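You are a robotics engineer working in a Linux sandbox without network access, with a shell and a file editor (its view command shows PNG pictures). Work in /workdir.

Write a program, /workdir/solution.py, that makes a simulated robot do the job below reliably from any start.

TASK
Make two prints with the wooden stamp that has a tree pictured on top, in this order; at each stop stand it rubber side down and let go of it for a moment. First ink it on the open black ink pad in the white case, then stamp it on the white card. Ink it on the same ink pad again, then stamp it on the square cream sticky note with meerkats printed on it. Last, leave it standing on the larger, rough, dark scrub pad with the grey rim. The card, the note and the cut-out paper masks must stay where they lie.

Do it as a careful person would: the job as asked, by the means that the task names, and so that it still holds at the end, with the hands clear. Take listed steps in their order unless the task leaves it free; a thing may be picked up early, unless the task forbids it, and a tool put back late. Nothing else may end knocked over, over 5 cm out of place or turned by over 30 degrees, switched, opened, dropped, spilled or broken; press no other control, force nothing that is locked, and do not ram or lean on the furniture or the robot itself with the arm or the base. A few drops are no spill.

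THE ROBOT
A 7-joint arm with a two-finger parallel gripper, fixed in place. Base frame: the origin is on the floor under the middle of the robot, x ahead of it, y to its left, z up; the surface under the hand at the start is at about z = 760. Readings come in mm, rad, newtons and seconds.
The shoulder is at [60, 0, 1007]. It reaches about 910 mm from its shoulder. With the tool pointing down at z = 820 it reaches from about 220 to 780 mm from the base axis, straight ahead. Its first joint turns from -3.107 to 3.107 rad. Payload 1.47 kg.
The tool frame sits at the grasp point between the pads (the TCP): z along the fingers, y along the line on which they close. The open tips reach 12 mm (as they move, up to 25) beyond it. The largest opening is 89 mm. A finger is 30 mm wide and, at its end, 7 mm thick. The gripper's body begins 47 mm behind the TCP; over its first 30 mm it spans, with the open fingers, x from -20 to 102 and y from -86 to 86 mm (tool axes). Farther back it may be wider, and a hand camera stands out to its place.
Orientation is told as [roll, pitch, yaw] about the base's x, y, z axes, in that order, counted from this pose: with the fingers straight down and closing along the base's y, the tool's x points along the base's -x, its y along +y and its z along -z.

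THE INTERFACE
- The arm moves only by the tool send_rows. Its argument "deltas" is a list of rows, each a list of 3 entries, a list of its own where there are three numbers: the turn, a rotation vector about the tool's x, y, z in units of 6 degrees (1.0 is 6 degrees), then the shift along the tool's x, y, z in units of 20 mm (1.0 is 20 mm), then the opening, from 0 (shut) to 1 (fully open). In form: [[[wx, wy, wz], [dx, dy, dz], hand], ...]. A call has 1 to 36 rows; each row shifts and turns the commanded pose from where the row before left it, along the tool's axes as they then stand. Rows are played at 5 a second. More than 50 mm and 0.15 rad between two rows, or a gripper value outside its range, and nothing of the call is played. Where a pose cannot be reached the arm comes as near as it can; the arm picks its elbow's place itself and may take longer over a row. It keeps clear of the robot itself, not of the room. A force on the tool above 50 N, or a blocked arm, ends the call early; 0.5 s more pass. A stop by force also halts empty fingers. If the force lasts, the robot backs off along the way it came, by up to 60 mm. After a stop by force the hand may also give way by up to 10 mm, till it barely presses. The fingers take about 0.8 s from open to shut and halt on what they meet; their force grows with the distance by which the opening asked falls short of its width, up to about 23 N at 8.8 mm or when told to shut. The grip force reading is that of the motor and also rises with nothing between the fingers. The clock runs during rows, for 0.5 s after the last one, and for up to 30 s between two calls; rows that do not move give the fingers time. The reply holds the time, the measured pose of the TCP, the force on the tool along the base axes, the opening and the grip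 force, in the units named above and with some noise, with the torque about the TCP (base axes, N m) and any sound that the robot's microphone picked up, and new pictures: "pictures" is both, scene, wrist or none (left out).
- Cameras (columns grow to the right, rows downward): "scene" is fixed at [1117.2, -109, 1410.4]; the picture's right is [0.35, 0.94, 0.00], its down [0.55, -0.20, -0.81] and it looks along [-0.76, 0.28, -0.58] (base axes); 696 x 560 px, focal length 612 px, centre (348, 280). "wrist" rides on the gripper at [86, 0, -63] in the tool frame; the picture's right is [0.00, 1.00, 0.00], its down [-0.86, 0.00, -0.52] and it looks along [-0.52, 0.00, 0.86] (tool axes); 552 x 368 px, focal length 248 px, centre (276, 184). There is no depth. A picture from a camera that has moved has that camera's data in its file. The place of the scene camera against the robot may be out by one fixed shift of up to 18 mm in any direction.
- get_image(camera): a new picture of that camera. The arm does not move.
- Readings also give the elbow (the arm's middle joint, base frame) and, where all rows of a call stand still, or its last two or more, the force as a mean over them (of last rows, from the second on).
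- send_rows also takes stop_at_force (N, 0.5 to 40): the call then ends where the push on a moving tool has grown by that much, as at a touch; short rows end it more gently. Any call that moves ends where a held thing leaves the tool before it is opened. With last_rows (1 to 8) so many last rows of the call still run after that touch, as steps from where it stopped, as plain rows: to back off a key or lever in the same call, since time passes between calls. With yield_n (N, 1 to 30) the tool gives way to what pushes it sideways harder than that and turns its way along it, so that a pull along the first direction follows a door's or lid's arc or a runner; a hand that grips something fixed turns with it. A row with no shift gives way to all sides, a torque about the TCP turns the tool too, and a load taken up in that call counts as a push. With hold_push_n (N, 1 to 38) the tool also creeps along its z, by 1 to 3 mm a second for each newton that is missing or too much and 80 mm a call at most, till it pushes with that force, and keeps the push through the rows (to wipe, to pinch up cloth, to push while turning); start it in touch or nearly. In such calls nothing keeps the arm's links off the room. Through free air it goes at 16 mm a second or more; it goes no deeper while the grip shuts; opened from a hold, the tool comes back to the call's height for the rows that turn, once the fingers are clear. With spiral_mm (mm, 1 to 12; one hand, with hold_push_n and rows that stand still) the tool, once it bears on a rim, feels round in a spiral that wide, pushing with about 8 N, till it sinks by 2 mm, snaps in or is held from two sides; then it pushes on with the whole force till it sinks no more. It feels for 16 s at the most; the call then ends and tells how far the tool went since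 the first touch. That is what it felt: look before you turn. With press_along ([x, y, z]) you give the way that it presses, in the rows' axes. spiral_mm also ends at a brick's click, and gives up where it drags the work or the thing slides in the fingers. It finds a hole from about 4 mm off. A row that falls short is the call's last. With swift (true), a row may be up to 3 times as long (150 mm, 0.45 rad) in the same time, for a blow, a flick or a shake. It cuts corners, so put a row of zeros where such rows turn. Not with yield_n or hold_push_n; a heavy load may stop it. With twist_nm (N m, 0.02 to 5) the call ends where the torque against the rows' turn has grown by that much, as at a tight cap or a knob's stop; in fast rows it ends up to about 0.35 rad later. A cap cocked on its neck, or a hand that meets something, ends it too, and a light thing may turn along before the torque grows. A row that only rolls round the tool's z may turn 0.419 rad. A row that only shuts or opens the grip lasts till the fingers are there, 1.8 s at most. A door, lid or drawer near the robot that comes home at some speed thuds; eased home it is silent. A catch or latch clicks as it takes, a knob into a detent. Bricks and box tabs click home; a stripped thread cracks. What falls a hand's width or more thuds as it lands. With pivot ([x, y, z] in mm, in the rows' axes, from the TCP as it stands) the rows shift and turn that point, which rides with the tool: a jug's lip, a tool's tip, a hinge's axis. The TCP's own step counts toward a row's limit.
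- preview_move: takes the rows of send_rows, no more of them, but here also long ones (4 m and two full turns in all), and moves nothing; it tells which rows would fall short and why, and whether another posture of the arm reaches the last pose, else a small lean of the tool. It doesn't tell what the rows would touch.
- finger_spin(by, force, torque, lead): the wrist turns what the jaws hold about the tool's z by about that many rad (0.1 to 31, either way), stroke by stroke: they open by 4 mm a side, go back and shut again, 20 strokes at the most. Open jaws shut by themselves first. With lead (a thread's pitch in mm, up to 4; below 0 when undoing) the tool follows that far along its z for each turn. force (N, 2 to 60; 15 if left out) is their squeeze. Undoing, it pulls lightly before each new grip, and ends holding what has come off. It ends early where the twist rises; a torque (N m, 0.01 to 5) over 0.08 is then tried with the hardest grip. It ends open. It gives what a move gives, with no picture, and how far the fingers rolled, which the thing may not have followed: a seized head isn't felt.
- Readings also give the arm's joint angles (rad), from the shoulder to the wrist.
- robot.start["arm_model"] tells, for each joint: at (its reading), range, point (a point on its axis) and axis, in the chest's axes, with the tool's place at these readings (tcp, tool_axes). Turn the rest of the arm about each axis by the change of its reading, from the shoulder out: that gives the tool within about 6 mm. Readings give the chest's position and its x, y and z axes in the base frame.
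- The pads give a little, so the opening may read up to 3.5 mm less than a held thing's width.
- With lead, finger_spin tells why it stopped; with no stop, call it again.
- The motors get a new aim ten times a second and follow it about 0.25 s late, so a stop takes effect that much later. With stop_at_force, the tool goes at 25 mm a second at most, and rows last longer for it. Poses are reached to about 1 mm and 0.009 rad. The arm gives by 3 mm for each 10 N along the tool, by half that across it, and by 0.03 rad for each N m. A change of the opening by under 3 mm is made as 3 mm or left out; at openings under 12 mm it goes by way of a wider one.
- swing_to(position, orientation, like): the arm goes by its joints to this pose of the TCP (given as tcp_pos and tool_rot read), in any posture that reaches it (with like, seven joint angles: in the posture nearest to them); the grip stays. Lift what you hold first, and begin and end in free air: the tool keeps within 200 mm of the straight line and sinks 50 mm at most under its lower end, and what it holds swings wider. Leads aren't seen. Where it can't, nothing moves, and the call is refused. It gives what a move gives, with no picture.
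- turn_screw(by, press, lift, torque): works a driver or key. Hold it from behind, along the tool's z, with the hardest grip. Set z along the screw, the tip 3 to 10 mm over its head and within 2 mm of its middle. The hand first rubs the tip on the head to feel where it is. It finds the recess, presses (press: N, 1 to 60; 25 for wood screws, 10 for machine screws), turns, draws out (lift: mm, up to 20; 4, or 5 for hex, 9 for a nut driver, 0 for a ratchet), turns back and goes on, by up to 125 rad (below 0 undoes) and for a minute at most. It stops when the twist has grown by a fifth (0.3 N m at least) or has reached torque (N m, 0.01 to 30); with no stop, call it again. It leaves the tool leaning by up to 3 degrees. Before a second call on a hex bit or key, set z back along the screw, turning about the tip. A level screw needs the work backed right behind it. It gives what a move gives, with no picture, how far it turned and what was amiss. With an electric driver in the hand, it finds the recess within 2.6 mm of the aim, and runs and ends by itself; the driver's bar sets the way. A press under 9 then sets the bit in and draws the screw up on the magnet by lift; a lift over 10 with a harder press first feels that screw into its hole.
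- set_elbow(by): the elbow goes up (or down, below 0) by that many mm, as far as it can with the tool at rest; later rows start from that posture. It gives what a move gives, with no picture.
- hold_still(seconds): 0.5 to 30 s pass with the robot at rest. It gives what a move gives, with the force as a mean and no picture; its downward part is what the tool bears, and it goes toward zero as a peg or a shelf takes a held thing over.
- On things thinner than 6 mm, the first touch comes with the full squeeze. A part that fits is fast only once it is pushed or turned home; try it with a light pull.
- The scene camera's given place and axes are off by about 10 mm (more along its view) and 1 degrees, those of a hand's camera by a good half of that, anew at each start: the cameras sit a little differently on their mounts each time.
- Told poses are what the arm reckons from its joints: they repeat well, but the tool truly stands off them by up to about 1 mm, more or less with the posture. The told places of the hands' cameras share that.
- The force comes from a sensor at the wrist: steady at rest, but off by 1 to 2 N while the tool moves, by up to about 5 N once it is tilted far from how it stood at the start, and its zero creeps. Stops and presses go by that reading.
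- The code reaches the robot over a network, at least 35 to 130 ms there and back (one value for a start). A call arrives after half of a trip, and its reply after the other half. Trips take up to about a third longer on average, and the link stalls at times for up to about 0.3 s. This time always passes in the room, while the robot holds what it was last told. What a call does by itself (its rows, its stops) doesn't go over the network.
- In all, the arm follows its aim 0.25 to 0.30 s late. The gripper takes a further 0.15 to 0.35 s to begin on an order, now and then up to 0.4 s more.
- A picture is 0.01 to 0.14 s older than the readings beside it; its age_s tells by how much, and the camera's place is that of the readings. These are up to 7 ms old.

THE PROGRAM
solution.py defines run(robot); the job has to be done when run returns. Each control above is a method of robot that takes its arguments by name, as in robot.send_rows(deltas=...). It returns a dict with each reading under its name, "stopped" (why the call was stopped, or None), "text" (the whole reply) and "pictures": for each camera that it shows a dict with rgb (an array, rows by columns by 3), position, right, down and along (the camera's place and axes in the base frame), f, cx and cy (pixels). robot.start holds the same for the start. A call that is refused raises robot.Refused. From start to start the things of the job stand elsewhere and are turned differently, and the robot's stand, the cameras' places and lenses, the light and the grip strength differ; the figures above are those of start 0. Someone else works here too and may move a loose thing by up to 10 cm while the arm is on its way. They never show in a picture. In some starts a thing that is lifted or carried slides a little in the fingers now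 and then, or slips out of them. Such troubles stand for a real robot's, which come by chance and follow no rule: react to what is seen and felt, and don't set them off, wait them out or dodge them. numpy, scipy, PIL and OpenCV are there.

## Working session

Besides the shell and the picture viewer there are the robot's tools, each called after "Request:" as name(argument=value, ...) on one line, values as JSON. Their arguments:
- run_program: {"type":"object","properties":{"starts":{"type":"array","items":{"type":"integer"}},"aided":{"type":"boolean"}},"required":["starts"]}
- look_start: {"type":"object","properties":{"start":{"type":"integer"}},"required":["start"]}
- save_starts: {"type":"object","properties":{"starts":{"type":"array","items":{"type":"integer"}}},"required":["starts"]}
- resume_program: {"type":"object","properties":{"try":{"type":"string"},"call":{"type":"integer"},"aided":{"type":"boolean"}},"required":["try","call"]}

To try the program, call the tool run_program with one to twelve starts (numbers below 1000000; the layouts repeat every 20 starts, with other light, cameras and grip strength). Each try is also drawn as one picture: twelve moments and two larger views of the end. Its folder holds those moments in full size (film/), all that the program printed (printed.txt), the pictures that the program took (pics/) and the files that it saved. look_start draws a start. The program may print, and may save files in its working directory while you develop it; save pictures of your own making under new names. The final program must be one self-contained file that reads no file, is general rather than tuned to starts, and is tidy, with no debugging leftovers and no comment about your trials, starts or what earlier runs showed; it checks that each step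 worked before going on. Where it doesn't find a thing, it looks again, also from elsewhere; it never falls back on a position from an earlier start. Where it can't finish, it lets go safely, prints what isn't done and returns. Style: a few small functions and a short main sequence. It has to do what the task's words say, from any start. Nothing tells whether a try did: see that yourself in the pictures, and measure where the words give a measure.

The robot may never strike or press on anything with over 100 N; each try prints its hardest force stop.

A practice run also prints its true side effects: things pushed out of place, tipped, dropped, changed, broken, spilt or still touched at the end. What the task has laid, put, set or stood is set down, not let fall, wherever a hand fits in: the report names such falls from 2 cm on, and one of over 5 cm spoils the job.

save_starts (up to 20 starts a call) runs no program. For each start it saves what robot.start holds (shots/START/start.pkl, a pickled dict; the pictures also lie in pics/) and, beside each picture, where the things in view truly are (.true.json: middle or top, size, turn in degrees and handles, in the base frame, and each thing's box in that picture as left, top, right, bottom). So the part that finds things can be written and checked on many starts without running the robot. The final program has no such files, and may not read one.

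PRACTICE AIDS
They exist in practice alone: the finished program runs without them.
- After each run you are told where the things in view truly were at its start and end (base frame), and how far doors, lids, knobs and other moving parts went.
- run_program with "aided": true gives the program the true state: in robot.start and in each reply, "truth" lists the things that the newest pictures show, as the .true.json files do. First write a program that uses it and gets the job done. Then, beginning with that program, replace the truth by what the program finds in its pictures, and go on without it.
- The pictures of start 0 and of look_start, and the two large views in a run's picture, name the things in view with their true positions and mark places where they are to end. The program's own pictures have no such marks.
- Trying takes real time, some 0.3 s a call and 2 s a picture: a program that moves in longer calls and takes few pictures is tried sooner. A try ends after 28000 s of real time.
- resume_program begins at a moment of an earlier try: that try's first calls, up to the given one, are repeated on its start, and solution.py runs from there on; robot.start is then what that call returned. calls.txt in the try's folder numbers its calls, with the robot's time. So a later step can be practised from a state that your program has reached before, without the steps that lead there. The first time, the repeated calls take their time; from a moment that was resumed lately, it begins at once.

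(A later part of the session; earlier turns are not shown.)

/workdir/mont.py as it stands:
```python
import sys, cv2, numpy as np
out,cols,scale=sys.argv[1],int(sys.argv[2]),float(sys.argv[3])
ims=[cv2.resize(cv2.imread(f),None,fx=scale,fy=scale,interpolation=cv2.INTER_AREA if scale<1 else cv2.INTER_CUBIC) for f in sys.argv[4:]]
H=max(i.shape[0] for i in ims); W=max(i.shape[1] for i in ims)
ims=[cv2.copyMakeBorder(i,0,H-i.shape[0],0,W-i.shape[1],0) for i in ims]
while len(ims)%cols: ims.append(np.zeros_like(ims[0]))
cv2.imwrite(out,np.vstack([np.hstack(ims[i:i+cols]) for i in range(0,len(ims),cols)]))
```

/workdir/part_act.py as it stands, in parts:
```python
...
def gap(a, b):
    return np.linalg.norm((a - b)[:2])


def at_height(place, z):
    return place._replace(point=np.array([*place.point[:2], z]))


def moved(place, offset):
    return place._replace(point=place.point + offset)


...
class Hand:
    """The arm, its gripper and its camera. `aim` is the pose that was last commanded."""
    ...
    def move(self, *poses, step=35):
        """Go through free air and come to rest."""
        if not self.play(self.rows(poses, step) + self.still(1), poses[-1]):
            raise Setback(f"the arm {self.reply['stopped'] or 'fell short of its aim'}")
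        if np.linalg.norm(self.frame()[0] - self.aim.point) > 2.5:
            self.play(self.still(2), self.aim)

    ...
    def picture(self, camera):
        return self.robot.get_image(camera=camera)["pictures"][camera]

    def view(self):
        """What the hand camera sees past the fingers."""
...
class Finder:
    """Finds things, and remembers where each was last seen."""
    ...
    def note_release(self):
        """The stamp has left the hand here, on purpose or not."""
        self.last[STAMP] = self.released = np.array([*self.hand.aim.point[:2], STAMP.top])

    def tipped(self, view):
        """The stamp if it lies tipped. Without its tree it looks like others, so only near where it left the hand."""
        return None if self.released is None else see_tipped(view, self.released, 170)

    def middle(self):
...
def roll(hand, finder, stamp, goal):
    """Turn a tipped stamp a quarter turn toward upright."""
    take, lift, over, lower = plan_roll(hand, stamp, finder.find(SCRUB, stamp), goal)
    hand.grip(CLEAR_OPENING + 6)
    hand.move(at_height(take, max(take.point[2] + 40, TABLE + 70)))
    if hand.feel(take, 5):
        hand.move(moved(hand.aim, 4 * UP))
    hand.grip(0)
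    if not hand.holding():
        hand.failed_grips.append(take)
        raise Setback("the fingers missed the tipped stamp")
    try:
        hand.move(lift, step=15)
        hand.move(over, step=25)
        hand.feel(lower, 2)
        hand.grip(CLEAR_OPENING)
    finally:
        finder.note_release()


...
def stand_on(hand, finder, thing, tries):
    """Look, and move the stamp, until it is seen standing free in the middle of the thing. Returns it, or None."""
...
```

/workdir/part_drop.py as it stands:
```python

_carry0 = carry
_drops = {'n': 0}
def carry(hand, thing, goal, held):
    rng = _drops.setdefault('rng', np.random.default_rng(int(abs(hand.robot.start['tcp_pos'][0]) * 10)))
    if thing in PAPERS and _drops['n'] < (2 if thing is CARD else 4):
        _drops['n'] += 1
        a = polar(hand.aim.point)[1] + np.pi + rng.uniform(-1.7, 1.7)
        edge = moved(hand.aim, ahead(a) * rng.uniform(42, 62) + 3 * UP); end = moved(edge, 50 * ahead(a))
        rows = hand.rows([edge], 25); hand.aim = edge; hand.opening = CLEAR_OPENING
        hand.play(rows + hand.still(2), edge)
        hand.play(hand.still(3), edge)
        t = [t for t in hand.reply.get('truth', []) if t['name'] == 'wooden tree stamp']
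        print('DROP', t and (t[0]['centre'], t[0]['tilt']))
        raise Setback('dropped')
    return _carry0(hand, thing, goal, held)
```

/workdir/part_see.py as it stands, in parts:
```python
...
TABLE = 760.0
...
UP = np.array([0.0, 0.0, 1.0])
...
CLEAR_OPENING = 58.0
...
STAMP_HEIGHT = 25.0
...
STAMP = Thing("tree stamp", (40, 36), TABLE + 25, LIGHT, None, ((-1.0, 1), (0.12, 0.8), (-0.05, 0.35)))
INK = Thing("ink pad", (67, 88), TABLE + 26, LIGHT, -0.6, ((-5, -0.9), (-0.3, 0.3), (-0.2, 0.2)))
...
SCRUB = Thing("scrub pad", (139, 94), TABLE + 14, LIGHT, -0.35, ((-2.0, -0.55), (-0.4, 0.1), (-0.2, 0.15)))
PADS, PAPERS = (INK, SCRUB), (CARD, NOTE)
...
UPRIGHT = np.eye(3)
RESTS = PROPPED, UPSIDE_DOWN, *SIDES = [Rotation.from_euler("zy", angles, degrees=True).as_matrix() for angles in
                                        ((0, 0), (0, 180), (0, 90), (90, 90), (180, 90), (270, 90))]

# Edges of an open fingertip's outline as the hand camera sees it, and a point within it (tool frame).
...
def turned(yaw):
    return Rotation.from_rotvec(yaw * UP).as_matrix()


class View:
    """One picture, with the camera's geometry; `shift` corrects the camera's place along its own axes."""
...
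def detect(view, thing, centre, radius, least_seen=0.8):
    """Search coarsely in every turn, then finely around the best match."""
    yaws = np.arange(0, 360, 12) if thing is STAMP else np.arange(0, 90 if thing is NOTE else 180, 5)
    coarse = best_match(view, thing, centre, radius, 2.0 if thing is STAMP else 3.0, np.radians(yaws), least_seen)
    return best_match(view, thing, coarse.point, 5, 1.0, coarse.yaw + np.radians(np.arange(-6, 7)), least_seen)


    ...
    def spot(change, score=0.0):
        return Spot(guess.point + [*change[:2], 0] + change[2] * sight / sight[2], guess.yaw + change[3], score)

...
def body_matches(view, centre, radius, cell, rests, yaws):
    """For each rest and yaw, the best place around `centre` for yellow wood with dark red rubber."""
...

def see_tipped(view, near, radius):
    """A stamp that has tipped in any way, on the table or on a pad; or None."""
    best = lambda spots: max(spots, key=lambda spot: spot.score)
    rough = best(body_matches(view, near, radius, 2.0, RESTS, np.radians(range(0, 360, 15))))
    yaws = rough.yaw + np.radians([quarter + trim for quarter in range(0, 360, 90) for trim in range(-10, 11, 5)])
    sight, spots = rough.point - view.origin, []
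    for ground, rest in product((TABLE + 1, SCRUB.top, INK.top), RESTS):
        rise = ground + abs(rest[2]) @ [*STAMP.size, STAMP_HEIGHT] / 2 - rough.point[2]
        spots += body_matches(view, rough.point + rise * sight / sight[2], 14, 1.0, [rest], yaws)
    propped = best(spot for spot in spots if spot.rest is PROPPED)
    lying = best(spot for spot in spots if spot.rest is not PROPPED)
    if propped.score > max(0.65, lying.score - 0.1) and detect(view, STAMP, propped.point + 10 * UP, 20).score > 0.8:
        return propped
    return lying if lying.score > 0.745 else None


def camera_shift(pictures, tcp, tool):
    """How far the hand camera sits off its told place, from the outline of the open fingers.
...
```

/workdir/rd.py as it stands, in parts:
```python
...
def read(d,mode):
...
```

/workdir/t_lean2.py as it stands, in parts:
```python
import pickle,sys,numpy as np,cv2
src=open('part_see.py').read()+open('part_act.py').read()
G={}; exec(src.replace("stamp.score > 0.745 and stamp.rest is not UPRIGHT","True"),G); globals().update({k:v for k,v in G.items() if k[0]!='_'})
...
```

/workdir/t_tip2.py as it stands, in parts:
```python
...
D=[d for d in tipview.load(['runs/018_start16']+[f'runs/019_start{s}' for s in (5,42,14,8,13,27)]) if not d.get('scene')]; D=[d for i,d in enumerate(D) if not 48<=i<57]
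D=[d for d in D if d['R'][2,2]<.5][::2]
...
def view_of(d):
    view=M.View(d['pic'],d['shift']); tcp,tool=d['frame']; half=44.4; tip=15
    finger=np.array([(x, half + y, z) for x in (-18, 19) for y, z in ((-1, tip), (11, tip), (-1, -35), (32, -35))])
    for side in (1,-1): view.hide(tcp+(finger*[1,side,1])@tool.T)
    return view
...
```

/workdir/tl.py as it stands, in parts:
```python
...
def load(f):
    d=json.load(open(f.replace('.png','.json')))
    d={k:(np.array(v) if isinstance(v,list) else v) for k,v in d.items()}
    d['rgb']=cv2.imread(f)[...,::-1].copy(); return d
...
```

View /workdir/v/end28.png

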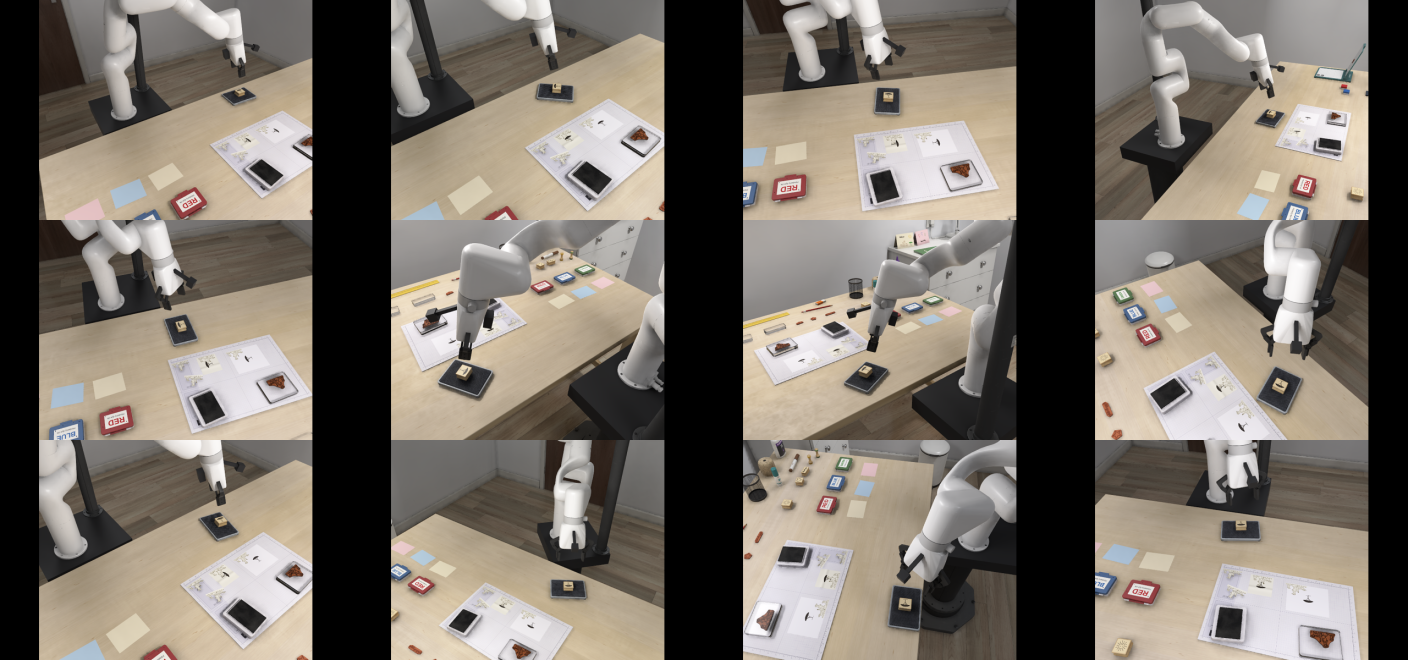

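View /workdir/runs/028_start2025/film.png

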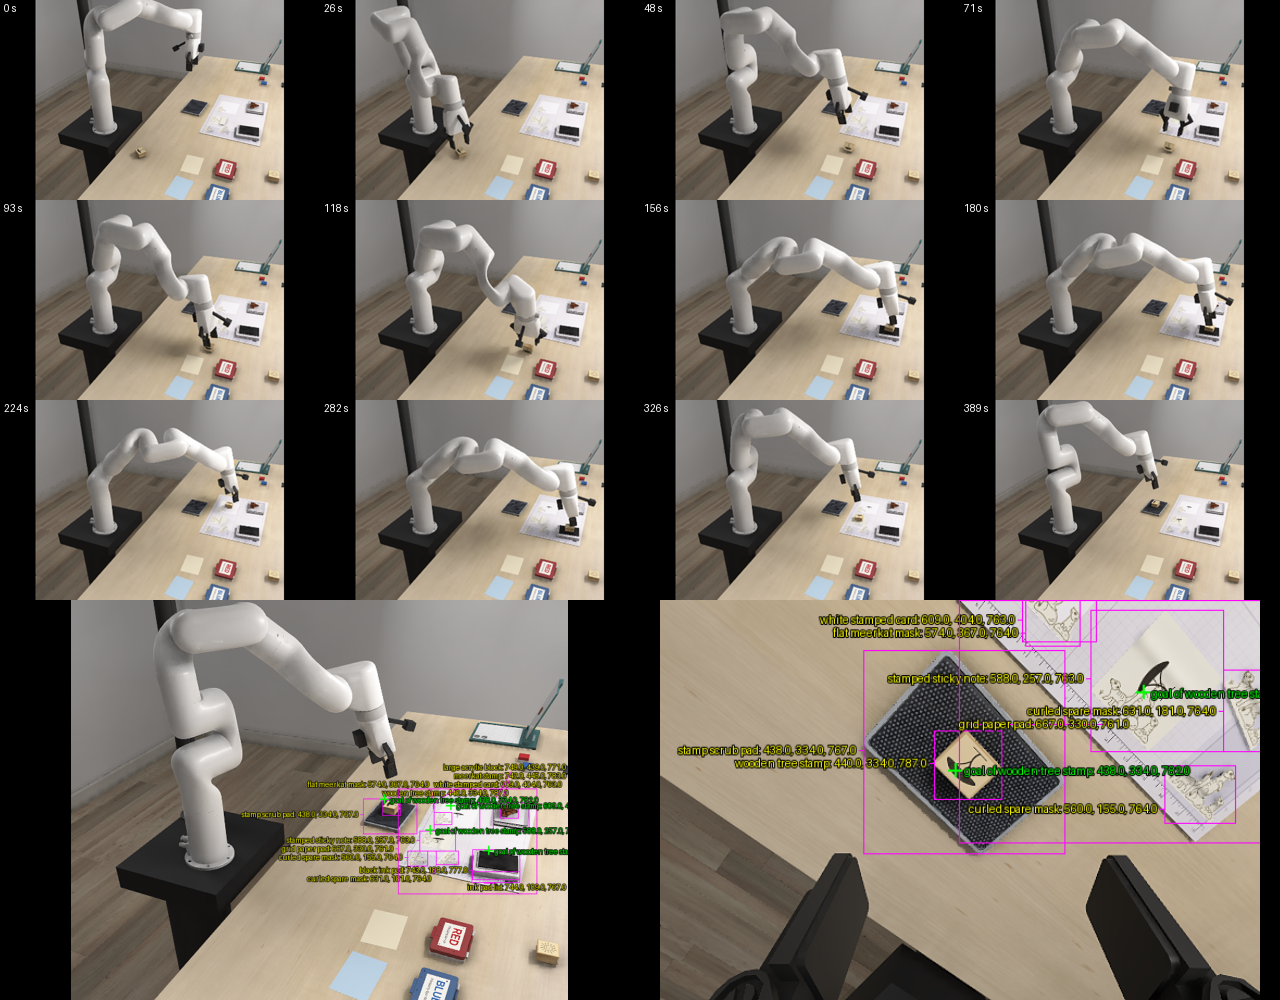

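```bash
cd /workdir && P=runs/028_start2025/pics; python mont.py v/a.png 3 0.85 $P/030_wrist.png $P/033_wrist.png $P/036_wrist.png $P/054_wrist.png $P/072_wrist.png $P/094_wrist.png; ls $P | head -12; python - <<'E'
import json,numpy as np,part_see as S
from tl import load
np.set_printoptions(precision=2,suppress=True)
P='runs/028_start2025/pics/'
p0,p1=load(P+'000_wrist.png'),load(P+'003_wrist.png')
print(json.load(open(P+'003_wrist.json')))
E
```

```text
000_scene.json
000_scene.png
000_wrist.json
000_wrist.png
003_wrist.json
003_wrist.png
005_wrist.json
005_wrist.png
008_wrist.json
008_wrist.png
011_wrist.json
011_wrist.png
{'position': [693.3, 132.7, 1044.5], 'right': [0.2059, -0.9786, -0.0021], 'down': [-0.9398, -0.1983, 0.2783], 'along': [-0.2728, -0.0554, -0.9605], 'f': 248.0, 'cx': 276.0, 'cy': 184.0, 'age_s': 0.031}
```

View /workdir/v/a.png

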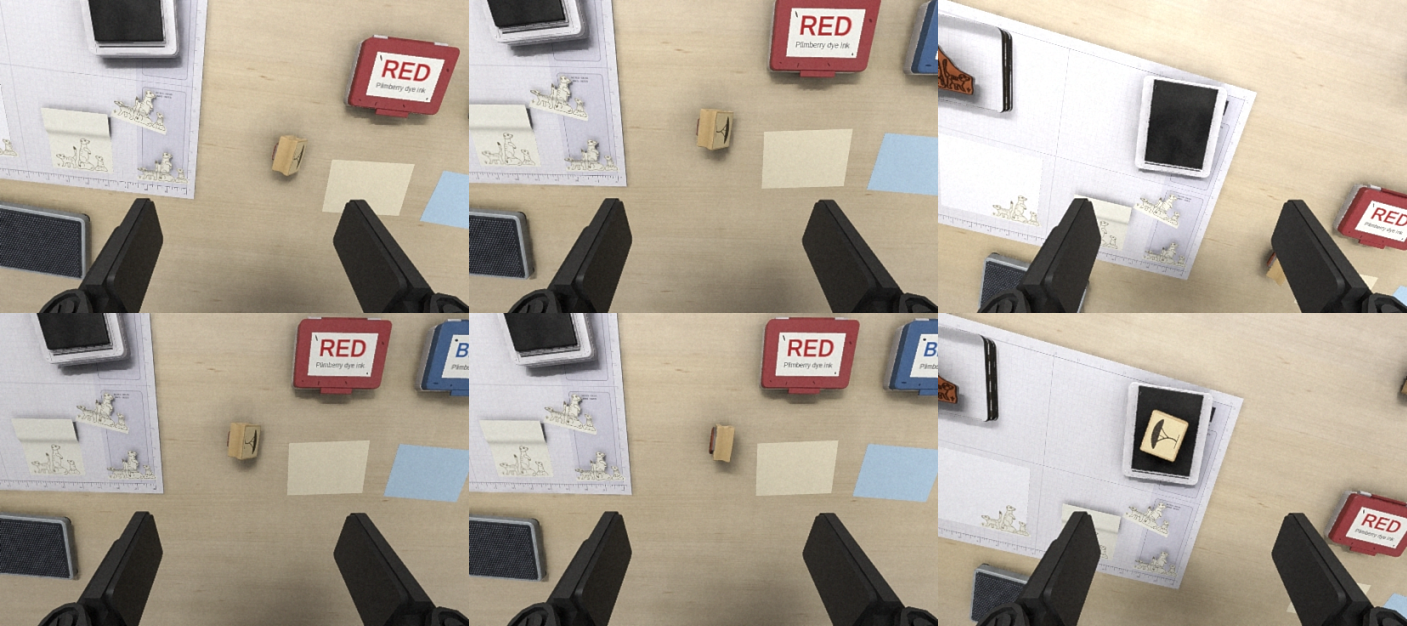

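```bash
cd /workdir && cat > t_2025.py <<'E'
import json,numpy as np,part_see as S,cv2
from part_see import *
from tl import load
np.set_printoptions(precision=2,suppress=True,linewidth=160)
P='runs/028_start2025/pics/'
def frame(p):
    r,d,a=(np.array(p[k]) for k in('right','down','along'))
    M=np.array([[0,1,0],[-0.857,0,-0.515],[-0.515,0,0.857]])
    tool=np.array([r,d,a]).T@M
    return np.array(p['position'])-tool@[86,0,-63],tool
p0,p1=load(P+'000_wrist.png'),load(P+'003_wrist.png')
shift=camera_shift([p1,p0],*frame(p1)); print(shift)
for n in (30,33,54,72):
    p=load(P+'%03d_wrist.png'%n); view=View(p,shift); tcp,tool=frame(p)
    near=np.array([*tcp[:2],785.])
    s=see_tipped(view,near,170); print(n,tcp,s and (s.point,round(s.yaw,2),round(s.score,2),np.round(s.rest[2])))
    best = lambda spots: max(spots, key=lambda spot: spot.score)
    rough = best(body_matches(view, near, 170, 2.0, RESTS, np.radians(range(0, 360, 15))))
    yaws = rough.yaw + np.radians([quarter + trim for quarter in range(0, 360, 90) for trim in range(-10, 11, 5)])
    sight = rough.point - view.origin
    for ground in (TABLE + 1, SCRUB.top, INK.top):
        o=[]
        for rest in RESTS:
            rise = ground + abs(rest[2]) @ [*STAMP.size, STAMP_HEIGHT] / 2 - rough.point[2]
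            o.append(best(body_matches(view, rough.point + rise * sight / sight[2], 14, 1.0, [rest], yaws)).score)
        print('   ',ground,np.array(o))
    print('   tree',detect(view,STAMP,rough.point+10*UP,20).score)
E
python t_2025.py
```

```text
[-7.    2.25  4.75]
30 [601.67  60.81 936.8 ] (array([607.7,   7.7, 781. ]), np.float64(7.77), 0.77, array([1., 0., 0.]))
    761.0 [0.69 0.62 0.76 0.76 0.77 0.75]
    774.0 [0.67 0.62 0.74 0.72 0.75 0.71]
    786.0 [0.64 0.61 0.71 0.68 0.72 0.67]
   tree 0.6045954823493958
33 [576.97   9.43 933.04] (array([609.01,   7.56, 806.  ]), np.float64(1.4), 0.76, array([1., 0., 0.]))
    761.0 [0.75 0.64 0.71 0.69 0.7  0.7 ]
    774.0 [0.73 0.64 0.75 0.71 0.75 0.73]
    786.0 [0.7  0.64 0.76 0.72 0.76 0.73]
   tree 0.6988847255706787
54 [580.3    8.19 958.01] (array([610.42,   6.03, 806.  ]), np.float64(1.4), 0.75, array([-1.,  0.,  0.]))
    761.0 [0.75 0.65 0.7  0.69 0.7  0.7 ]
    774.0 [0.74 0.64 0.74 0.71 0.73 0.72]
    786.0 [0.71 0.64 0.75 0.71 0.75 0.72]
   tree 0.6928605437278748
72 [580.28   6.97 957.1 ] (array([604.69,  -7.38, 781.  ]), np.float64(4.63), 0.91, array([1., 0., 0.]))
    761.0 [0.61 0.57 0.9  0.9  0.91 0.9 ]
    774.0 [0.59 0.57 0.88 0.86 0.88 0.87]
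    786.0 [0.57 0.55 0.84 0.82 0.85 0.83]
   tree 0.8022410273551941
```

```bash
cd /workdir && cat > t_slant.py <<'E'
from t_tip2 import D,view_of,load,Pool,sys,pickle,time
import numpy as np,part_see as S
from part_see import *
np.set_printoptions(precision=2,suppress=True,linewidth=180)
P='runs/028_start2025/pics/'
def frame(p):
    r,d,a=(np.array(p[k]) for k in('right','down','along'))
    tool=np.array([r,d,a]).T@np.array([[0,1,0],[-0.857,0,-0.515],[-0.515,0,0.857]])
    return np.array(p['position'])-tool@[86,0,-63],tool
for n in (30,33,54):
    p=load(P+'%03d_wrist.png'%n); D.append(dict(pic=p,shift=(-7,2.25,4.75),frame=frame(p),near=np.array([600,10,785.]),truth=dict(centre=np.array([607,6,781.]),tilt=48)))
best = lambda spots: max(spots, key=lambda spot: spot.score)
def one(a):
    i,ang=a; d=D[i]; view=view_of(d)
    SL=[Rotation.from_euler("zy",(z,ang),degrees=True).as_matrix() for z in (0,90,180,270)]
    R=RESTS+SL
    rough = best(body_matches(view, np.array([*d['near'][:2],785.]), 70 if d.get('fp') else 110, 2.0, RESTS, np.radians(range(0, 360, 15))))
    yaws = rough.yaw + np.radians([quarter + trim for quarter in range(0, 360, 90) for trim in range(-10, 11, 5)])
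    sight, spots = rough.point - view.origin, []
    for ground, rest in product((TABLE + 1, SCRUB.top, INK.top), R):
        rise = ground + abs(rest[2]) @ [*STAMP.size, STAMP_HEIGHT] / 2 - rough.point[2]
        spots += body_matches(view, rough.point + rise * sight / sight[2], 14, 1.0, [rest], yaws)
    sl=best(s for s in spots if any(s.rest is r for r in SL)); ly=best(s for s in spots if any(s.rest is r for r in RESTS[1:]))
    if d.get('fp'): return i,-1,sl.score,ly.score,0,0,0,0
    up=np.degrees(np.arccos(np.clip((turned(sl.yaw)@sl.rest)[:,2]@d['R'][:,2],-1,1))) if 'R' in d else -1
    return i,d['truth']['tilt'] if 'tilt' in d['truth'] else 90,sl.score,ly.score,*(sl.point-d['truth']['centre']),np.degrees(sl.yaw)%360
if __name__=='__main__':
  with Pool() as pool:
    for ang in map(float,sys.argv[1:]):
        r=np.array(pool.map(one,[(i,ang) for i in range(len(D))]))
        print(ang); print(r[(r[:,1]>0)&(r[:,1]<70)]); f=r[r[:,1]<0]; print('FP slant',np.sort(f[:,2])[::-1][:8]); o=r[r[:,1]>=70]; print('lying taken as slanted',o[o[:,2]>o[:,3]-0.02][:,:4])
E
time python t_slant.py 45
```

```text
45.0
[[139.    34.     0.71   0.76   2.23   0.16  -0.02  65.  ]
 [140.    34.     0.71   0.77   3.24   1.99  -0.02 240.  ]
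 [141.    27.     0.71   0.78   2.2    2.36   2.98 235.  ]
 [142.    27.     0.71   0.78   2.43   1.42   2.98 235.  ]
 [145.    33.     0.72   0.7    0.41   0.8    1.98  85.  ]
 [146.    33.     0.77   0.69  -2.16  -0.27   0.57  85.  ]
 [176.    48.     0.77   0.78  -0.59  -1.68   1.57 265.  ]
 [177.    48.     0.75   0.76  -1.15  -0.05   2.98 175.  ]
 [178.    48.     0.75   0.75  -0.15  -1.04   2.98 175.  ]]
FP slant [0.71 0.68 0.64 0.63 0.63 0.63 0.62 0.61]
lying taken as slanted [[ 27.    90.     0.76   0.75]
 [152.    90.     0.72   0.68]
 [154.    90.     0.66   0.67]]
real	3m4.009s
user	5m50.973s
sys	0m0.987s
```

```bash
cd /workdir && cp part_see.py part_see_028.py && cp part_act.py part_act_028.py && python - <<'E'
s=open('part_see.py').read()
s=s.replace("""def see_tipped(view, near, radius):""","""def half_height(rest):
    return abs(rest[2]) @ [*STAMP.size, STAMP_HEIGHT] / 2


def see_tipped(view, near, radius):""")
s=s.replace("rise = ground + abs(rest[2]) @ [*STAMP.size, STAMP_HEIGHT] / 2 - rough.point[2]","rise = ground + half_height(rest) - rough.point[2]")
s=s.replace("""RESTS = PROPPED, UPSIDE_DOWN, *SIDES = [Rotation.from_euler("zy", angles, degrees=True).as_matrix() for angles in
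                                        ((0, 0), (0, 180), (0, 90), (90, 90), (180, 90), (270, 90))]
""","""RESTS = [Rotation.from_euler("zy", angles, degrees=True).as_matrix()
         for angles in ((0, 0), (0, 180), (0, 90), (90, 90), (180, 90), (270, 90))]
PROPPED, UPSIDE_DOWN = RESTS[:2]
""")
open('part_see.py','w').write(s)
a=open('part_act.py').read()
a=a.replace("""        return None if self.released is None else see_tipped(view, self.released, 170)
""","""        stamp = None if self.released is None else see_tipped(view, self.released, 170)
        if stamp and not any(gap(stamp.point, self.last[pad]) < 90 for pad in PADS if pad in self.last):
            return at_height(stamp, TABLE + 1 + half_height(stamp.rest))
        return stamp
""")
a=a.replace("    hand.move(at_height(take, max(take.point[2] + 40, TABLE + 70)))\n","    hand.move(moved(lift, 15 * UP))\n")
open('part_act.py','w').write(a)
E
diff part_act_028.py part_act.py; diff part_see_028.py part_see.py
cat > part_res.py <<'E'

def run(robot):
    hand = Hand(robot); hand.opening = CLEAR_OPENING
    hand.shift = np.array((-7, 2.25, 4.75))
    robot.start.setdefault('pictures', {})['scene'] = hand.picture('scene')
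    finder = Finder(hand); finder.note_release()
    print(stand_on(hand, finder, INK, 5))
E
cat part_see.py part_act.py part_res.py part_dev.py > solution.py; python -c "import solution"
```

```text
228c228,231
<         return None if self.released is None else see_tipped(view, self.released, 170)
---
>         stamp = None if self.released is None else see_tipped(view, self.released, 170)
>         if stamp and not any(gap(stamp.point, self.last[pad]) < 90 for pad in PADS if pad in self.last):
>             return at_height(stamp, TABLE + 1 + half_height(stamp.rest))
>         return stamp
449c452
<     hand.move(at_height(take, max(take.point[2] + 40, TABLE + 70)))
---
>     hand.move(moved(lift, 15 * UP))
60,61c60,62
< RESTS = PROPPED, UPSIDE_DOWN, *SIDES = [Rotation.from_euler("zy", angles, degrees=True).as_matrix() for angles in
<                                         ((0, 0), (0, 180), (0, 90), (90, 90), (180, 90), (270, 90))]
---
> RESTS = [Rotation.from_euler("zy", angles, degrees=True).as_matrix()
>          for angles in ((0, 0), (0, 180), (0, 90), (90, 90), (180, 90), (270, 90))]
> PROPPED, UPSIDE_DOWN = RESTS[:2]
256a258,261
> def half_height(rest):
>     return abs(rest[2]) @ [*STAMP.size, STAMP_HEIGHT] / 2
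> 
> 
264c269
<         rise = ground + abs(rest[2]) @ [*STAMP.size, STAMP_HEIGHT] / 2 - rough.point[2]
---
>         rise = ground + half_height(rest) - rough.point[2]
```

Request:
resume_program(try="028_start2025", call=21)

```text
start 2025: the program ran to its end; ended at 181 s after 74 calls; force stops 0; side effects: none; picture: runs/029_start2025/film.png
truly, at the start (base frame, mm): wooden tree stamp middle [340.0, -138.0, 772.0], turned 145.0 degrees; black ink pad middle [743.0, 188.0, 777.0], turned -84.0 degrees; white stamped card middle [609.0, 406.0, 763.0], its own corners [[558.0, 469.0, 763.0], [558.0, 342.0, 763.0], [660.0, 342.0, 763.0], [660.0, 469.0, 763.0]], 100% lying open; stamped sticky note middle [588.0, 257.0, 765.0], its own corners [[550.0, 295.0, 763.0], [550.0, 219.0, 763.0], [626.0, 220.0, 768.0], [625.0, 296.0, 768.0]], 100% lying open; stamp scrub pad middle [438.0, 334.0, 767.0], turned 85.0 degrees; flat meerkat mask middle [574.0, 369.0, 764.0], its own corners [[559.0, 403.0, 764.0], [559.0, 335.0, 763.0], [598.0, 357.0, 764.0], [601.0, 368.0, 764.0]], 100% lying open; curled spare mask middle [560.0, 155.0, 764.0], its own corners [[545.0, 189.0, 763.0], [546.0, 121.0, 763.0], [584.0, 143.0, 767.0], [587.0, 154.0, 767.0]], 100% lying open; grid paper pad middle [667.0, 329.0, 761.0], turned -90.0 degrees; curled spare mask middle [631.0, 181.0, 764.0], its own corners [[624.0, 218.0, 764.0], [608.0, 153.0, 764.0], [653.0, 164.0, 766.0], [658.0, 174.0, 766.0]], 100% lying open; meerkat stamp middle [741.0, 444.0, 783.0], turned -87.0 degrees; large acrylic block middle [748.0, 439.0, 771.0], turned -86.0 degrees; ink pad lid middle [743.0, 188.0, 767.0], turned -84.0 degrees
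truly, at the end (base frame, mm): wooden tree stamp middle [748.0, 182.0, 798.0], turned -6.0 degrees; black ink pad middle [744.0, 189.0, 777.0], turned -84.0 degrees; white stamped card middle [609.0, 406.0, 763.0], its own corners [[558.0, 469.0, 763.0], [558.0, 342.0, 763.0], [660.0, 342.0, 763.0], [660.0, 469.0, 763.0]], 100% lying open; stamped sticky note middle [588.0, 257.0, 765.0], its own corners [[550.0, 295.0, 763.0], [551.0, 219.0, 763.0], [626.0, 220.0, 768.0], [625.0, 296.0, 768.0]], 100% lying open; stamp scrub pad middle [438.0, 334.0, 767.0], turned 86.0 degrees; ink pad lid middle [743.0, 188.0, 767.0], turned -84.0 degrees; curled spare mask middle [631.0, 181.0, 764.0], its own corners [[624.0, 218.0, 764.0], [608.0, 153.0, 764.0], [653.0, 164.0, 766.0], [658.0, 174.0, 766.0]], 100% lying open; grid paper pad middle [667.0, 329.0, 761.0], turned -90.0 degrees; curled spare mask middle [560.0, 155.0, 764.0], its own corners [[545.0, 189.0, 763.0], [546.0, 121.0, 763.0], [584.0, 143.0, 767.0], [587.0, 154.0, 767.0]], 100% lying open; flat meerkat mask middle [574.0, 369.0, 764.0], its own corners [[559.0, 403.0, 764.0], [559.0, 335.0, 763.0], [598.0, 357.0, 764.0], [601.0, 368.0, 764.0]], 100% lying open; meerkat stamp middle [741.0, 444.0, 783.0], turned -87.0 degrees; large acrylic block middle [748.0, 439.0, 771.0], turned -86.0 degrees; lid of the red ink pad middle [697.0, -100.0, 777.0], turned to -0.0 degrees (shut 0.0, open 170.0); red ink pad middle [700.0, -100.0, 767.0], turned -90.0 degrees; wooden sun stamp middle [875.0, -70.0, 772.0], turned -86.0 degrees; cream card middle [565.0, -110.0, 760.0], its own corners [[525.0, -60.0, 760.0], [531.0, -164.0, 760.0], [605.0, -160.0, 760.0], [599.0, -56.0, 760.0]], 100% lying open
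truly, parts that move: lid of the red ink pad turns from 0 (shut) to 170 (open) degrees: -0 at the start, -0 to -0 on the way, -0 at the end; lid of the blue ink pad turns from 0 (shut) to 170 (open) degrees: -0 at the start, -0 to -0 on the way, -0 at the end
Spot(point=array([749.43309905, 181.39373777, 810.38350907]), yaw=np.float64(-0.10380246948758731), score=np.float32(0.9679498), rest=array([[1., 0., 0.],
       [0., 1., 0.],
       [0., 0., 1.]]))
```

```bash
cd /workdir && python - <<'E'
import pickle,numpy as np
np.set_printoptions(precision=2,suppress=True,linewidth=200)
L=pickle.load(open('/workdir/runs/029_start2025/log.pkl','rb'))
for e in L:
    if e[0]=='call' and e[2]=='send_rows':
        r=e[4]
        if r['gripper_width']<80: print(e[1],r['time'],r['tcp_pos'],np.round(r['tool_rot'],2),r['gripper_width'],r['ft_force'][2],(r['stopped'] or '')[:30])
    if e[0]=='fn' and e[1] in('see_tipped',): print('   ',e[1],e[3] if not isinstance(e[3],tuple) else (e[3][0],round(e[3][1],2),round(e[3][2],2),np.round(e[3][3][2])))
E
```

```text
    see_tipped (array([607.62,   7.59, 781.  ]), np.float64(7.77), 0.79, array([1., 0., 0.]))
    see_tipped (array([610.88,   6.99, 806.  ]), np.float64(7.68), 0.77, array([-1.,  0.,  0.]))
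15 66.0 [418.5, 314.7, 924.0] [ 0.    0.26 -2.42] 64.5 0.4 
16 69.2 [611.2, 14.3, 862.7] [-0.01 -0.35 -1.75] 64.5 -0.2 
17 72.4 [612.0, 14.1, 800.7] [-0.01 -0.35 -1.75] 64.5 0.1 
18 74.4 [611.9, 14.2, 800.5] [-0.01 -0.35 -1.75] 40.3 -0.1 
19 75.9 [611.9, 14.0, 847.7] [-0.01 -0.35 -1.75] 40.3 -0.6 
20 79.9 [746.7, 171.6, 839.6] [-0.01  0.96 -1.68] 40.3 0.3 
21 82.8 [747.1, 171.7, 823.9] [-0.    0.96 -1.68] 40.3 1.3 stopped in row 11: the force o
22 84.7 [746.6, 172.6, 823.8] [-0.    0.96 -1.68] 58.3 0.6 
    see_tipped (array([745.6 , 176.13, 773.5 ]), np.float64(-0.09), 0.86, array([-0.,  0., -1.]))
40 101.0 [419.1, 314.6, 924.0] [ 0.    0.26 -2.42] 63.9 0.3 
41 106.2 [744.7, 169.2, 862.1] [ 0.   -0.35  1.48] 63.9 0.1 
42 109.2 [745.2, 169.2, 809.9] [ 0.   -0.35  1.48] 63.9 1.4 stopped in row 12: the force o
43 110.2 [745.2, 168.7, 814.6] [ 0.   -0.35  1.48] 63.9 0.3 
44 112.5 [744.5, 169.6, 814.1] [ 0.   -0.35  1.48] 40.3 0.0 
45 113.9 [744.0, 168.5, 847.6] [ 0.   -0.35  1.48] 40.3 -0.2 
46 121.7 [512.6, 303.9, 842.9] [-0.    0.68 -2.  ] 40.3 0.5 
47 124.4 [447.3, 317.6, 841.1] [-0.01  0.96 -1.24] 40.3 -0.6 
48 129.1 [447.5, 318.1, 806.4] [-0.01  0.96 -1.24] 40.3 0.1 stopped in row 20: the force o
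49 130.6 [447.6, 318.1, 806.4] [-0.01  0.96 -1.24] 58.3 -0.3 
    see_tipped (array([446.26, 325.74, 792.  ]), np.float64(1.92), 0.93, array([ 0., -1.,  0.]))
60 151.0 [419.1, 313.0, 923.6] [ 0.    0.26 -2.43] 63.9 0.5 
61 154.2 [443.9, 331.7, 861.9] [-0.   -0.35 -1.22] 63.9 0.1 
62 157.0 [444.0, 332.0, 811.0] [-0.   -0.35 -1.22] 63.9 0.2 
63 159.3 [443.9, 331.9, 810.8] [-0.   -0.35 -1.22] 40.3 0.2 
64 160.8 [443.9, 332.4, 847.1] [-0.   -0.35 -1.22] 40.3 -0.1 
65 165.1 [745.7, 170.0, 839.3] [-0.    0.96 -1.68] 40.3 0.2 
66 169.1 [746.1, 170.3, 813.7] [-0.    0.96 -1.68] 40.3 1.1 stopped in row 17: the force o
67 170.7 [746.1, 170.3, 813.6] [-0.    0.96 -1.68] 58.3 0.3 
```

```bash
cd /workdir && cat part_see.py part_act.py part_drop.py part_dev.py > solution.py; python -c "import solution"
```

```text
(no output)
```

Request:
run_program(starts=[62,67,73,76], aided=true)

```text
start 62: the program ran to its end; ended at 1084 s after 694 calls; force stops 0; side effects: none; picture: runs/030_start62/film.png
truly, at the start (base frame, mm): wooden tree stamp middle [361.0, 148.0, 772.0], turned -77.0 degrees; black ink pad middle [743.0, 238.0, 777.0], turned -84.0 degrees; white stamped card middle [609.0, 455.0, 763.0], its own corners [[558.0, 519.0, 763.0], [558.0, 392.0, 763.0], [660.0, 392.0, 763.0], [660.0, 519.0, 763.0]], 100% lying open; stamped sticky note middle [588.0, 307.0, 765.0], its own corners [[550.0, 345.0, 763.0], [551.0, 269.0, 763.0], [626.0, 269.0, 768.0], [625.0, 345.0, 768.0]], 100% lying open; stamp scrub pad middle [428.0, 483.0, 767.0], turned 17.0 degrees; curled spare mask middle [560.0, 205.0, 764.0], its own corners [[545.0, 239.0, 763.0], [546.0, 171.0, 763.0], [584.0, 193.0, 767.0], [587.0, 204.0, 767.0]], 100% lying open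; flat meerkat mask middle [574.0, 419.0, 764.0], its own corners [[560.0, 453.0, 764.0], [560.0, 385.0, 763.0], [599.0, 407.0, 764.0], [601.0, 418.0, 764.0]], 100% lying open; curled spare mask middle [631.0, 231.0, 764.0], its own corners [[624.0, 268.0, 764.0], [608.0, 203.0, 764.0], [653.0, 214.0, 766.0], [658.0, 224.0, 766.0]], 100% lying open
truly, at the end (base frame, mm): wooden tree stamp middle [433.0, 484.0, 787.0], turned 107.0 degrees; black ink pad middle [745.0, 238.0, 777.0], turned -84.0 degrees; white stamped card middle [611.0, 455.0, 763.0], its own corners [[561.0, 518.0, 763.0], [560.0, 391.0, 763.0], [662.0, 391.0, 763.0], [663.0, 518.0, 763.0]], 100% lying open; stamped sticky note middle [588.0, 307.0, 763.0], its own corners [[550.0, 345.0, 763.0], [551.0, 269.0, 763.0], [626.0, 269.0, 763.0], [626.0, 345.0, 763.0]], 100% lying open; stamp scrub pad middle [428.0, 483.0, 767.0], turned 17.0 degrees; flat meerkat mask middle [576.0, 418.0, 764.0], its own corners [[562.0, 452.0, 764.0], [561.0, 385.0, 763.0], [600.0, 406.0, 764.0], [603.0, 417.0, 764.0]], 100% lying open; grid paper pad middle [667.0, 379.0, 761.0], turned -90.0 degrees; curled spare mask middle [560.0, 205.0, 764.0], its own corners [[545.0, 239.0, 763.0], [547.0, 171.0, 763.0], [585.0, 193.0, 767.0], [587.0, 204.0, 767.0]], 100% lying open; curled spare mask middle [631.0, 231.0, 764.0], its own corners [[624.0, 268.0, 764.0], [609.0, 203.0, 764.0], [653.0, 214.0, 763.0], [658.0, 224.0, 763.0]], 100% lying open; meerkat stamp middle [742.0, 494.0, 783.0], turned -87.0 degrees; large acrylic block middle [749.0, 489.0, 771.0], turned -86.0 degrees; ink pad lid middle [745.0, 237.0, 767.0], turned -84.0 degrees
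truly, parts that move: lid of the red ink pad turns from 0 (shut) to 170 (open) degrees: -0 at the start, -0 to -0 on the way, -0 at the end; lid of the blue ink pad turns from 0 (shut) to 170 (open) degrees: -0 at the start, -0 to -0 on the way, -0 at the end
On the way to the ink pad: the stamp is no longer under the hand.
On the way to the ink pad: the arm stopped in row 12: the held thing left the tool; the commanded pose is now the measured one.
DROP ([717.0, 142.0, 772.0], 180)
On the way to the white card: dropped.
DROP ([660.0, 214.0, 781.0], 89)
On the way to the white card: dropped.
On the way to the ink pad: the arm fell short of its aim.
On the way to the ink pad: the arm stopped in row 9: the held thing left the tool; the commanded pose is now the measured one.
On the way to the ink pad: the arm stopped in row 4: the held thing left the tool; the commanded pose is now the measured one.
On the way to the ink pad: the arm stopped in row 7: the held thing left the tool; the commanded pose is now the measured one.
DROP ([711.0, 306.0, 783.0], 90)
On the way to the sticky note: dropped.
DROP ([763.0, 115.0, 772.0], 180)
On the way to the sticky note: dropped.
Both prints are made, and the stamp stands on the scrub pad.

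start 67: the program ran to its end; ended at 884 s after 593 calls; force stops 0; side effects: none; picture: runs/030_start67/film.png
truly, at the start (base frame, mm): wooden tree stamp middle [408.0, 126.0, 772.0], turned 59.0 degrees; black ink pad middle [693.0, 238.0, 777.0], turned -84.0 degrees; white stamped card middle [559.0, 455.0, 763.0], its own corners [[508.0, 519.0, 763.0], [508.0, 392.0, 763.0], [610.0, 392.0, 763.0], [610.0, 519.0, 763.0]], 100% lying open; stamped sticky note middle [538.0, 307.0, 765.0], its own corners [[500.0, 345.0, 763.0], [501.0, 269.0, 763.0], [576.0, 269.0, 768.0], [575.0, 345.0, 768.0]], 100% lying open; stamp scrub pad middle [321.0, 367.0, 767.0], turned -61.0 degrees; curled spare mask middle [510.0, 205.0, 764.0], its own corners [[495.0, 239.0, 763.0], [496.0, 171.0, 763.0], [534.0, 193.0, 767.0], [537.0, 204.0, 767.0]], 100% lying open; curled spare mask middle [581.0, 231.0, 764.0], its own corners [[574.0, 268.0, 764.0], [558.0, 203.0, 764.0], [603.0, 214.0, 766.0], [608.0, 224.0, 766.0]], 100% lying open; cream card middle [515.0, -60.0, 760.0], its own corners [[475.0, -10.0, 760.0], [481.0, -114.0, 760.0], [555.0, -111.0, 760.0], [549.0, -6.0, 760.0]], 100% lying open; lid of the red ink pad middle [647.0, -50.0, 777.0], turned to -0.0 degrees (shut 0.0, open 170.0); red ink pad middle [650.0, -50.0, 767.0], turned -90.0 degrees; ink pad lid middle [693.0, 238.0, 767.0], turned -84.0 degrees; flat meerkat mask middle [524.0, 419.0, 764.0], its own corners [[510.0, 453.0, 764.0], [510.0, 385.0, 763.0], [549.0, 407.0, 764.0], [551.0, 418.0, 764.0]], 100% lying open; grid paper pad middle [617.0, 379.0, 761.0], turned -90.0 degrees; blue card middle [510.0, -200.0, 760.0], its own corners [[477.0, -145.0, 760.0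], [469.0, -250.0, 760.0], [543.0, -255.0, 760.0], [551.0, -150.0, 760.0]], 100% lying open
truly, at the end (base frame, mm): wooden tree stamp middle [324.0, 370.0, 787.0], turned -150.0 degrees; black ink pad middle [696.0, 238.0, 777.0], turned -84.0 degrees; white stamped card middle [559.0, 456.0, 763.0], its own corners [[508.0, 519.0, 763.0], [509.0, 392.0, 763.0], [611.0, 393.0, 763.0], [609.0, 520.0, 763.0]], 100% lying open; stamped sticky note middle [538.0, 307.0, 763.0], its own corners [[500.0, 345.0, 763.0], [501.0, 269.0, 763.0], [577.0, 269.0, 763.0], [576.0, 345.0, 763.0]], 100% lying open; stamp scrub pad middle [321.0, 367.0, 767.0], turned -61.0 degrees; flat meerkat mask middle [524.0, 419.0, 764.0], its own corners [[510.0, 453.0, 764.0], [510.0, 385.0, 763.0], [549.0, 407.0, 764.0], [551.0, 418.0, 764.0]], 100% lying open; curled spare mask middle [510.0, 205.0, 764.0], its own corners [[495.0, 239.0, 763.0], [497.0, 171.0, 763.0], [535.0, 193.0, 767.0], [537.0, 204.0, 767.0]], 100% lying open; curled spare mask middle [581.0, 231.0, 764.0], its own corners [[574.0, 268.0, 764.0], [559.0, 203.0, 764.0], [603.0, 214.0, 766.0], [608.0, 224.0, 766.0]], 100% lying open; grid paper pad middle [617.0, 379.0, 761.0], turned -90.0 degrees; ink pad lid middle [696.0, 238.0, 767.0], turned -84.0 degrees
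truly, parts that move: lid of the red ink pad turns from 0 (shut) to 170 (open) degrees: -0 at the start, -0 to -0 on the way, -0 at the end; lid of the blue ink pad turns from 0 (shut) to 170 (open) degrees: -0 at the start, -0 to -0 on the way, -0 at the end; lid of the green ink pad turns from 0 (shut) to 170 (open) degrees: -0 at the start, -0 to -0 on the way, -0 at the end
On the way to the ink pad: the stamp is no longer under the hand.
DROP ([702.0, 138.0, 772.0], 180)
On the way to the white card: dropped.
DROP ([620.0, 204.0, 783.0], 90)
On the way to the white card: dropped.
DROP ([724.0, 157.0, 780.0], 99)
On the way to the sticky note: dropped.
DROP ([666.0, 348.0, 775.0], 180)
On the way to the sticky note: dropped.
Both prints are made, and the stamp stands on the scrub pad.

start 73: the program ran to its end; ended at 2944 s after 1228 calls; force stops 0; side effects: tree stamp tipped; picture: runs/030_start73/film.png
truly, at the start (base frame, mm): wooden tree stamp middle [352.0, 126.0, 772.0], turned 160.0 degrees; black ink pad middle [743.0, 238.0, 777.0], turned -84.0 degrees; white stamped card middle [609.0, 455.0, 763.0], its own corners [[558.0, 519.0, 763.0], [558.0, 392.0, 763.0], [660.0, 392.0, 763.0], [660.0, 519.0, 763.0]], 100% lying open; stamped sticky note middle [588.0, 307.0, 765.0], its own corners [[550.0, 345.0, 763.0], [551.0, 269.0, 763.0], [626.0, 269.0, 768.0], [625.0, 345.0, 768.0]], 100% lying open; stamp scrub pad middle [321.0, 258.0, 767.0], turned -35.0 degrees; cream card middle [565.0, -60.0, 760.0], its own corners [[525.0, -10.0, 760.0], [531.0, -114.0, 760.0], [605.0, -111.0, 760.0], [599.0, -6.0, 760.0]], 100% lying open; curled spare mask middle [560.0, 205.0, 764.0], its own corners [[545.0, 239.0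, 763.0], [546.0, 171.0, 763.0], [584.0, 193.0, 767.0], [587.0, 204.0, 767.0]], 100% lying open; lid of the red ink pad middle [697.0, -50.0, 777.0], turned to -0.0 degrees (shut 0.0, open 170.0); curled spare mask middle [631.0, 231.0, 764.0], its own corners [[624.0, 268.0, 764.0], [608.0, 203.0, 764.0], [653.0, 214.0, 766.0], [658.0, 224.0, 766.0]], 100% lying open; red ink pad middle [700.0, -50.0, 767.0], turned -90.0 degrees; blue card middle [560.0, -200.0, 760.0], its own corners [[527.0, -145.0, 760.0], [519.0, -250.0, 760.0], [593.0, -255.0, 760.0], [601.0, -150.0, 760.0]], 100% lying open; lid of the blue ink pad middle [697.0, -200.0, 777.0], turned to -0.0 degrees (shut 0.0, open 170.0); ink pad lid middle [743.0, 238.0, 767.0], turned -84.0 degrees; blue ink pad middle [700.0, -200.0, 767.0], turned -90.0 degrees
truly, at the end (base frame, mm): wooden tree stamp middle [701.0, 169.0, 782.0], turned -133.0 degrees; black ink pad middle [744.0, 239.0, 777.0], turned -84.0 degrees; white stamped card middle [609.0, 455.0, 763.0], its own corners [[558.0, 519.0, 763.0], [558.0, 392.0, 763.0], [660.0, 392.0, 763.0], [660.0, 519.0, 763.0]], 100% lying open; stamped sticky note middle [588.0, 307.0, 765.0], its own corners [[550.0, 345.0, 763.0], [551.0, 269.0, 763.0], [626.0, 269.0, 768.0], [625.0, 345.0, 768.0]], 100% lying open; stamp scrub pad middle [321.0, 258.0, 767.0], turned -35.0 degrees; pink card middle [565.0, -345.0, 760.0], its own corners [[526.0, -294.0, 760.0], [530.0, -399.0, 760.0], [604.0, -396.0, 760.0], [600.0, -291.0, 760.0]], 100% lying open; lid of the green ink pad middle [697.0, -350.0, 777.0], turned to -0.0 degrees (shut 0.0, open 170.0); green ink pad middle [700.0, -350.0, 767.0], turned -90.0 degrees; blue card middle [560.0, -200.0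, 760.0], its own corners [[527.0, -145.0, 760.0], [519.0, -250.0, 760.0], [593.0, -255.0, 760.0], [601.0, -150.0, 760.0]], 100% lying open; lid of the blue ink pad middle [697.0, -200.0, 777.0], turned to -0.0 degrees (shut 0.0, open 170.0); blue ink pad middle [700.0, -200.0, 767.0], turned -90.0 degrees; green ink dauber middle [860.0, -400.0, 785.0], turned -90.0 degrees; cream card middle [565.0, -60.0, 760.0], its own corners [[525.0, -10.0, 760.0], [531.0, -114.0, 760.0], [605.0, -111.0, 760.0], [599.0, -6.0, 760.0]], 100% lying open; yellow ink dauber middle [880.0, -340.0, 785.0], turned -90.0 degrees; wooden thank-you stamp middle [875.0, -254.0, 772.0], turned -93.0 degrees; lid of the red ink pad middle [697.0, -50.0, 777.0], turned to -0.0 degrees (shut 0.0, open 170.0)
truly, parts that move: lid of the red ink pad turns from 0 (shut) to 170 (open) degrees: -0 at the start, -0 to -0 on the way, -0 at the end; lid of the blue ink pad turns from 0 (shut) to 170 (open) degrees: -0 at the start, -0 to -0 on the way, -0 at the end; lid of the green ink pad turns from 0 (shut) to 170 (open) degrees: -0 at the start, -0 to -0 on the way, -0 at the end
DROP ([701.0, 169.0, 782.0], 52)
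On the way to the white card: dropped.
On the way to the white card: the tree stamp is not to be seen.
On the way to the ink pad: the tree stamp is not to be seen.
On the way to the ink pad: the tree stamp is not to be seen.
On the way to the ink pad: the tree stamp is not to be seen.
On the way to the ink pad: the tree stamp is not to be seen.
On the way to the ink pad: the tree stamp is not to be seen.
On the way to the ink pad: the tree stamp is not to be seen.
On the way to the ink pad: the tree stamp is not to be seen.
On the way to the ink pad: the tree stamp is not to be seen.
On the way to the ink pad: the tree stamp is not to be seen.
On the way to the ink pad: the tree stamp is not to be seen.
On the way to the ink pad: the tree stamp is not to be seen.
Stopped: the stamp could not be stood on the ink pad. Not done or not confirmed: the print on the card, the print on the note, the stamp's place on the scrub pad.

start 76: the program ran to its end; ended at 809 s after 531 calls; force stops 0; side effects: none; picture: runs/030_start76/film.png
truly, at the start (base frame, mm): wooden tree stamp middle [496.0, 99.0, 772.0], turned -84.0 degrees; black ink pad middle [693.0, 238.0, 777.0], turned -84.0 degrees; white stamped card middle [559.0, 455.0, 763.0], its own corners [[508.0, 519.0, 763.0], [508.0, 392.0, 763.0], [610.0, 392.0, 763.0], [610.0, 519.0, 763.0]], 100% lying open; stamped sticky note middle [538.0, 307.0, 765.0], its own corners [[500.0, 345.0, 763.0], [501.0, 269.0, 763.0], [576.0, 269.0, 768.0], [575.0, 345.0, 768.0]], 100% lying open; stamp scrub pad middle [272.0, 376.0, 767.0], turned -81.0 degrees; flat meerkat mask middle [524.0, 419.0, 764.0], its own corners [[510.0, 453.0, 764.0], [510.0, 385.0, 763.0], [549.0, 407.0, 764.0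], [551.0, 418.0, 764.0]], 100% lying open; curled spare mask middle [510.0, 205.0, 764.0], its own corners [[495.0, 239.0, 763.0], [496.0, 171.0, 763.0], [534.0, 193.0, 767.0], [537.0, 204.0, 767.0]], 100% lying open
truly, at the end (base frame, mm): wooden tree stamp middle [274.0, 380.0, 787.0], turned 9.0 degrees; black ink pad middle [696.0, 237.0, 777.0], turned -84.0 degrees; white stamped card middle [558.0, 456.0, 763.0], its own corners [[507.0, 519.0, 763.0], [508.0, 392.0, 763.0], [610.0, 393.0, 763.0], [608.0, 520.0, 763.0]], 100% lying open; stamped sticky note middle [538.0, 307.0, 763.0], its own corners [[500.0, 345.0, 763.0], [501.0, 269.0, 763.0], [576.0, 269.0, 763.0], [576.0, 345.0, 763.0]], 100% lying open; stamp scrub pad middle [272.0, 376.0, 767.0], turned -81.0 degrees; flat meerkat mask middle [523.0, 419.0, 764.0], its own corners [[509.0, 453.0, 764.0], [510.0, 385.0, 763.0], [548.0, 407.0, 764.0], [551.0, 419.0, 764.0]], 100% lying open; curled spare mask middle [510.0, 205.0, 764.0], its own corners [[495.0, 239.0, 763.0], [497.0, 171.0, 763.0], [535.0, 193.0, 767.0], [537.0, 204.0, 767.0]], 100% lying open; curled spare mask middle [581.0, 231.0, 764.0], its own corners [[574.0, 268.0, 764.0], [559.0, 203.0, 764.0], [603.0, 214.0, 766.0], [608.0, 224.0, 766.0]], 100% lying open; grid paper pad middle [617.0, 379.0, 761.0], turned -90.0 degrees
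truly, parts that move: lid of the red ink pad turns from 0 (shut) to 170 (open) degrees: -0 at the start, -0 to -0 on the way, -0 at the end
DROP ([607.0, 259.0, 781.0], 90)
On the way to the white card: dropped.
DROP ([609.0, 262.0, 783.0], 90)
On the way to the white card: dropped.
DROP ([676.0, 349.0, 775.0], 180)
On the way to the sticky note: dropped.
DROP ([660.0, 251.0, 798.0], 0)
On the way to the sticky note: dropped.
Both prints are made, and the stamp stands on the scrub pad.
```

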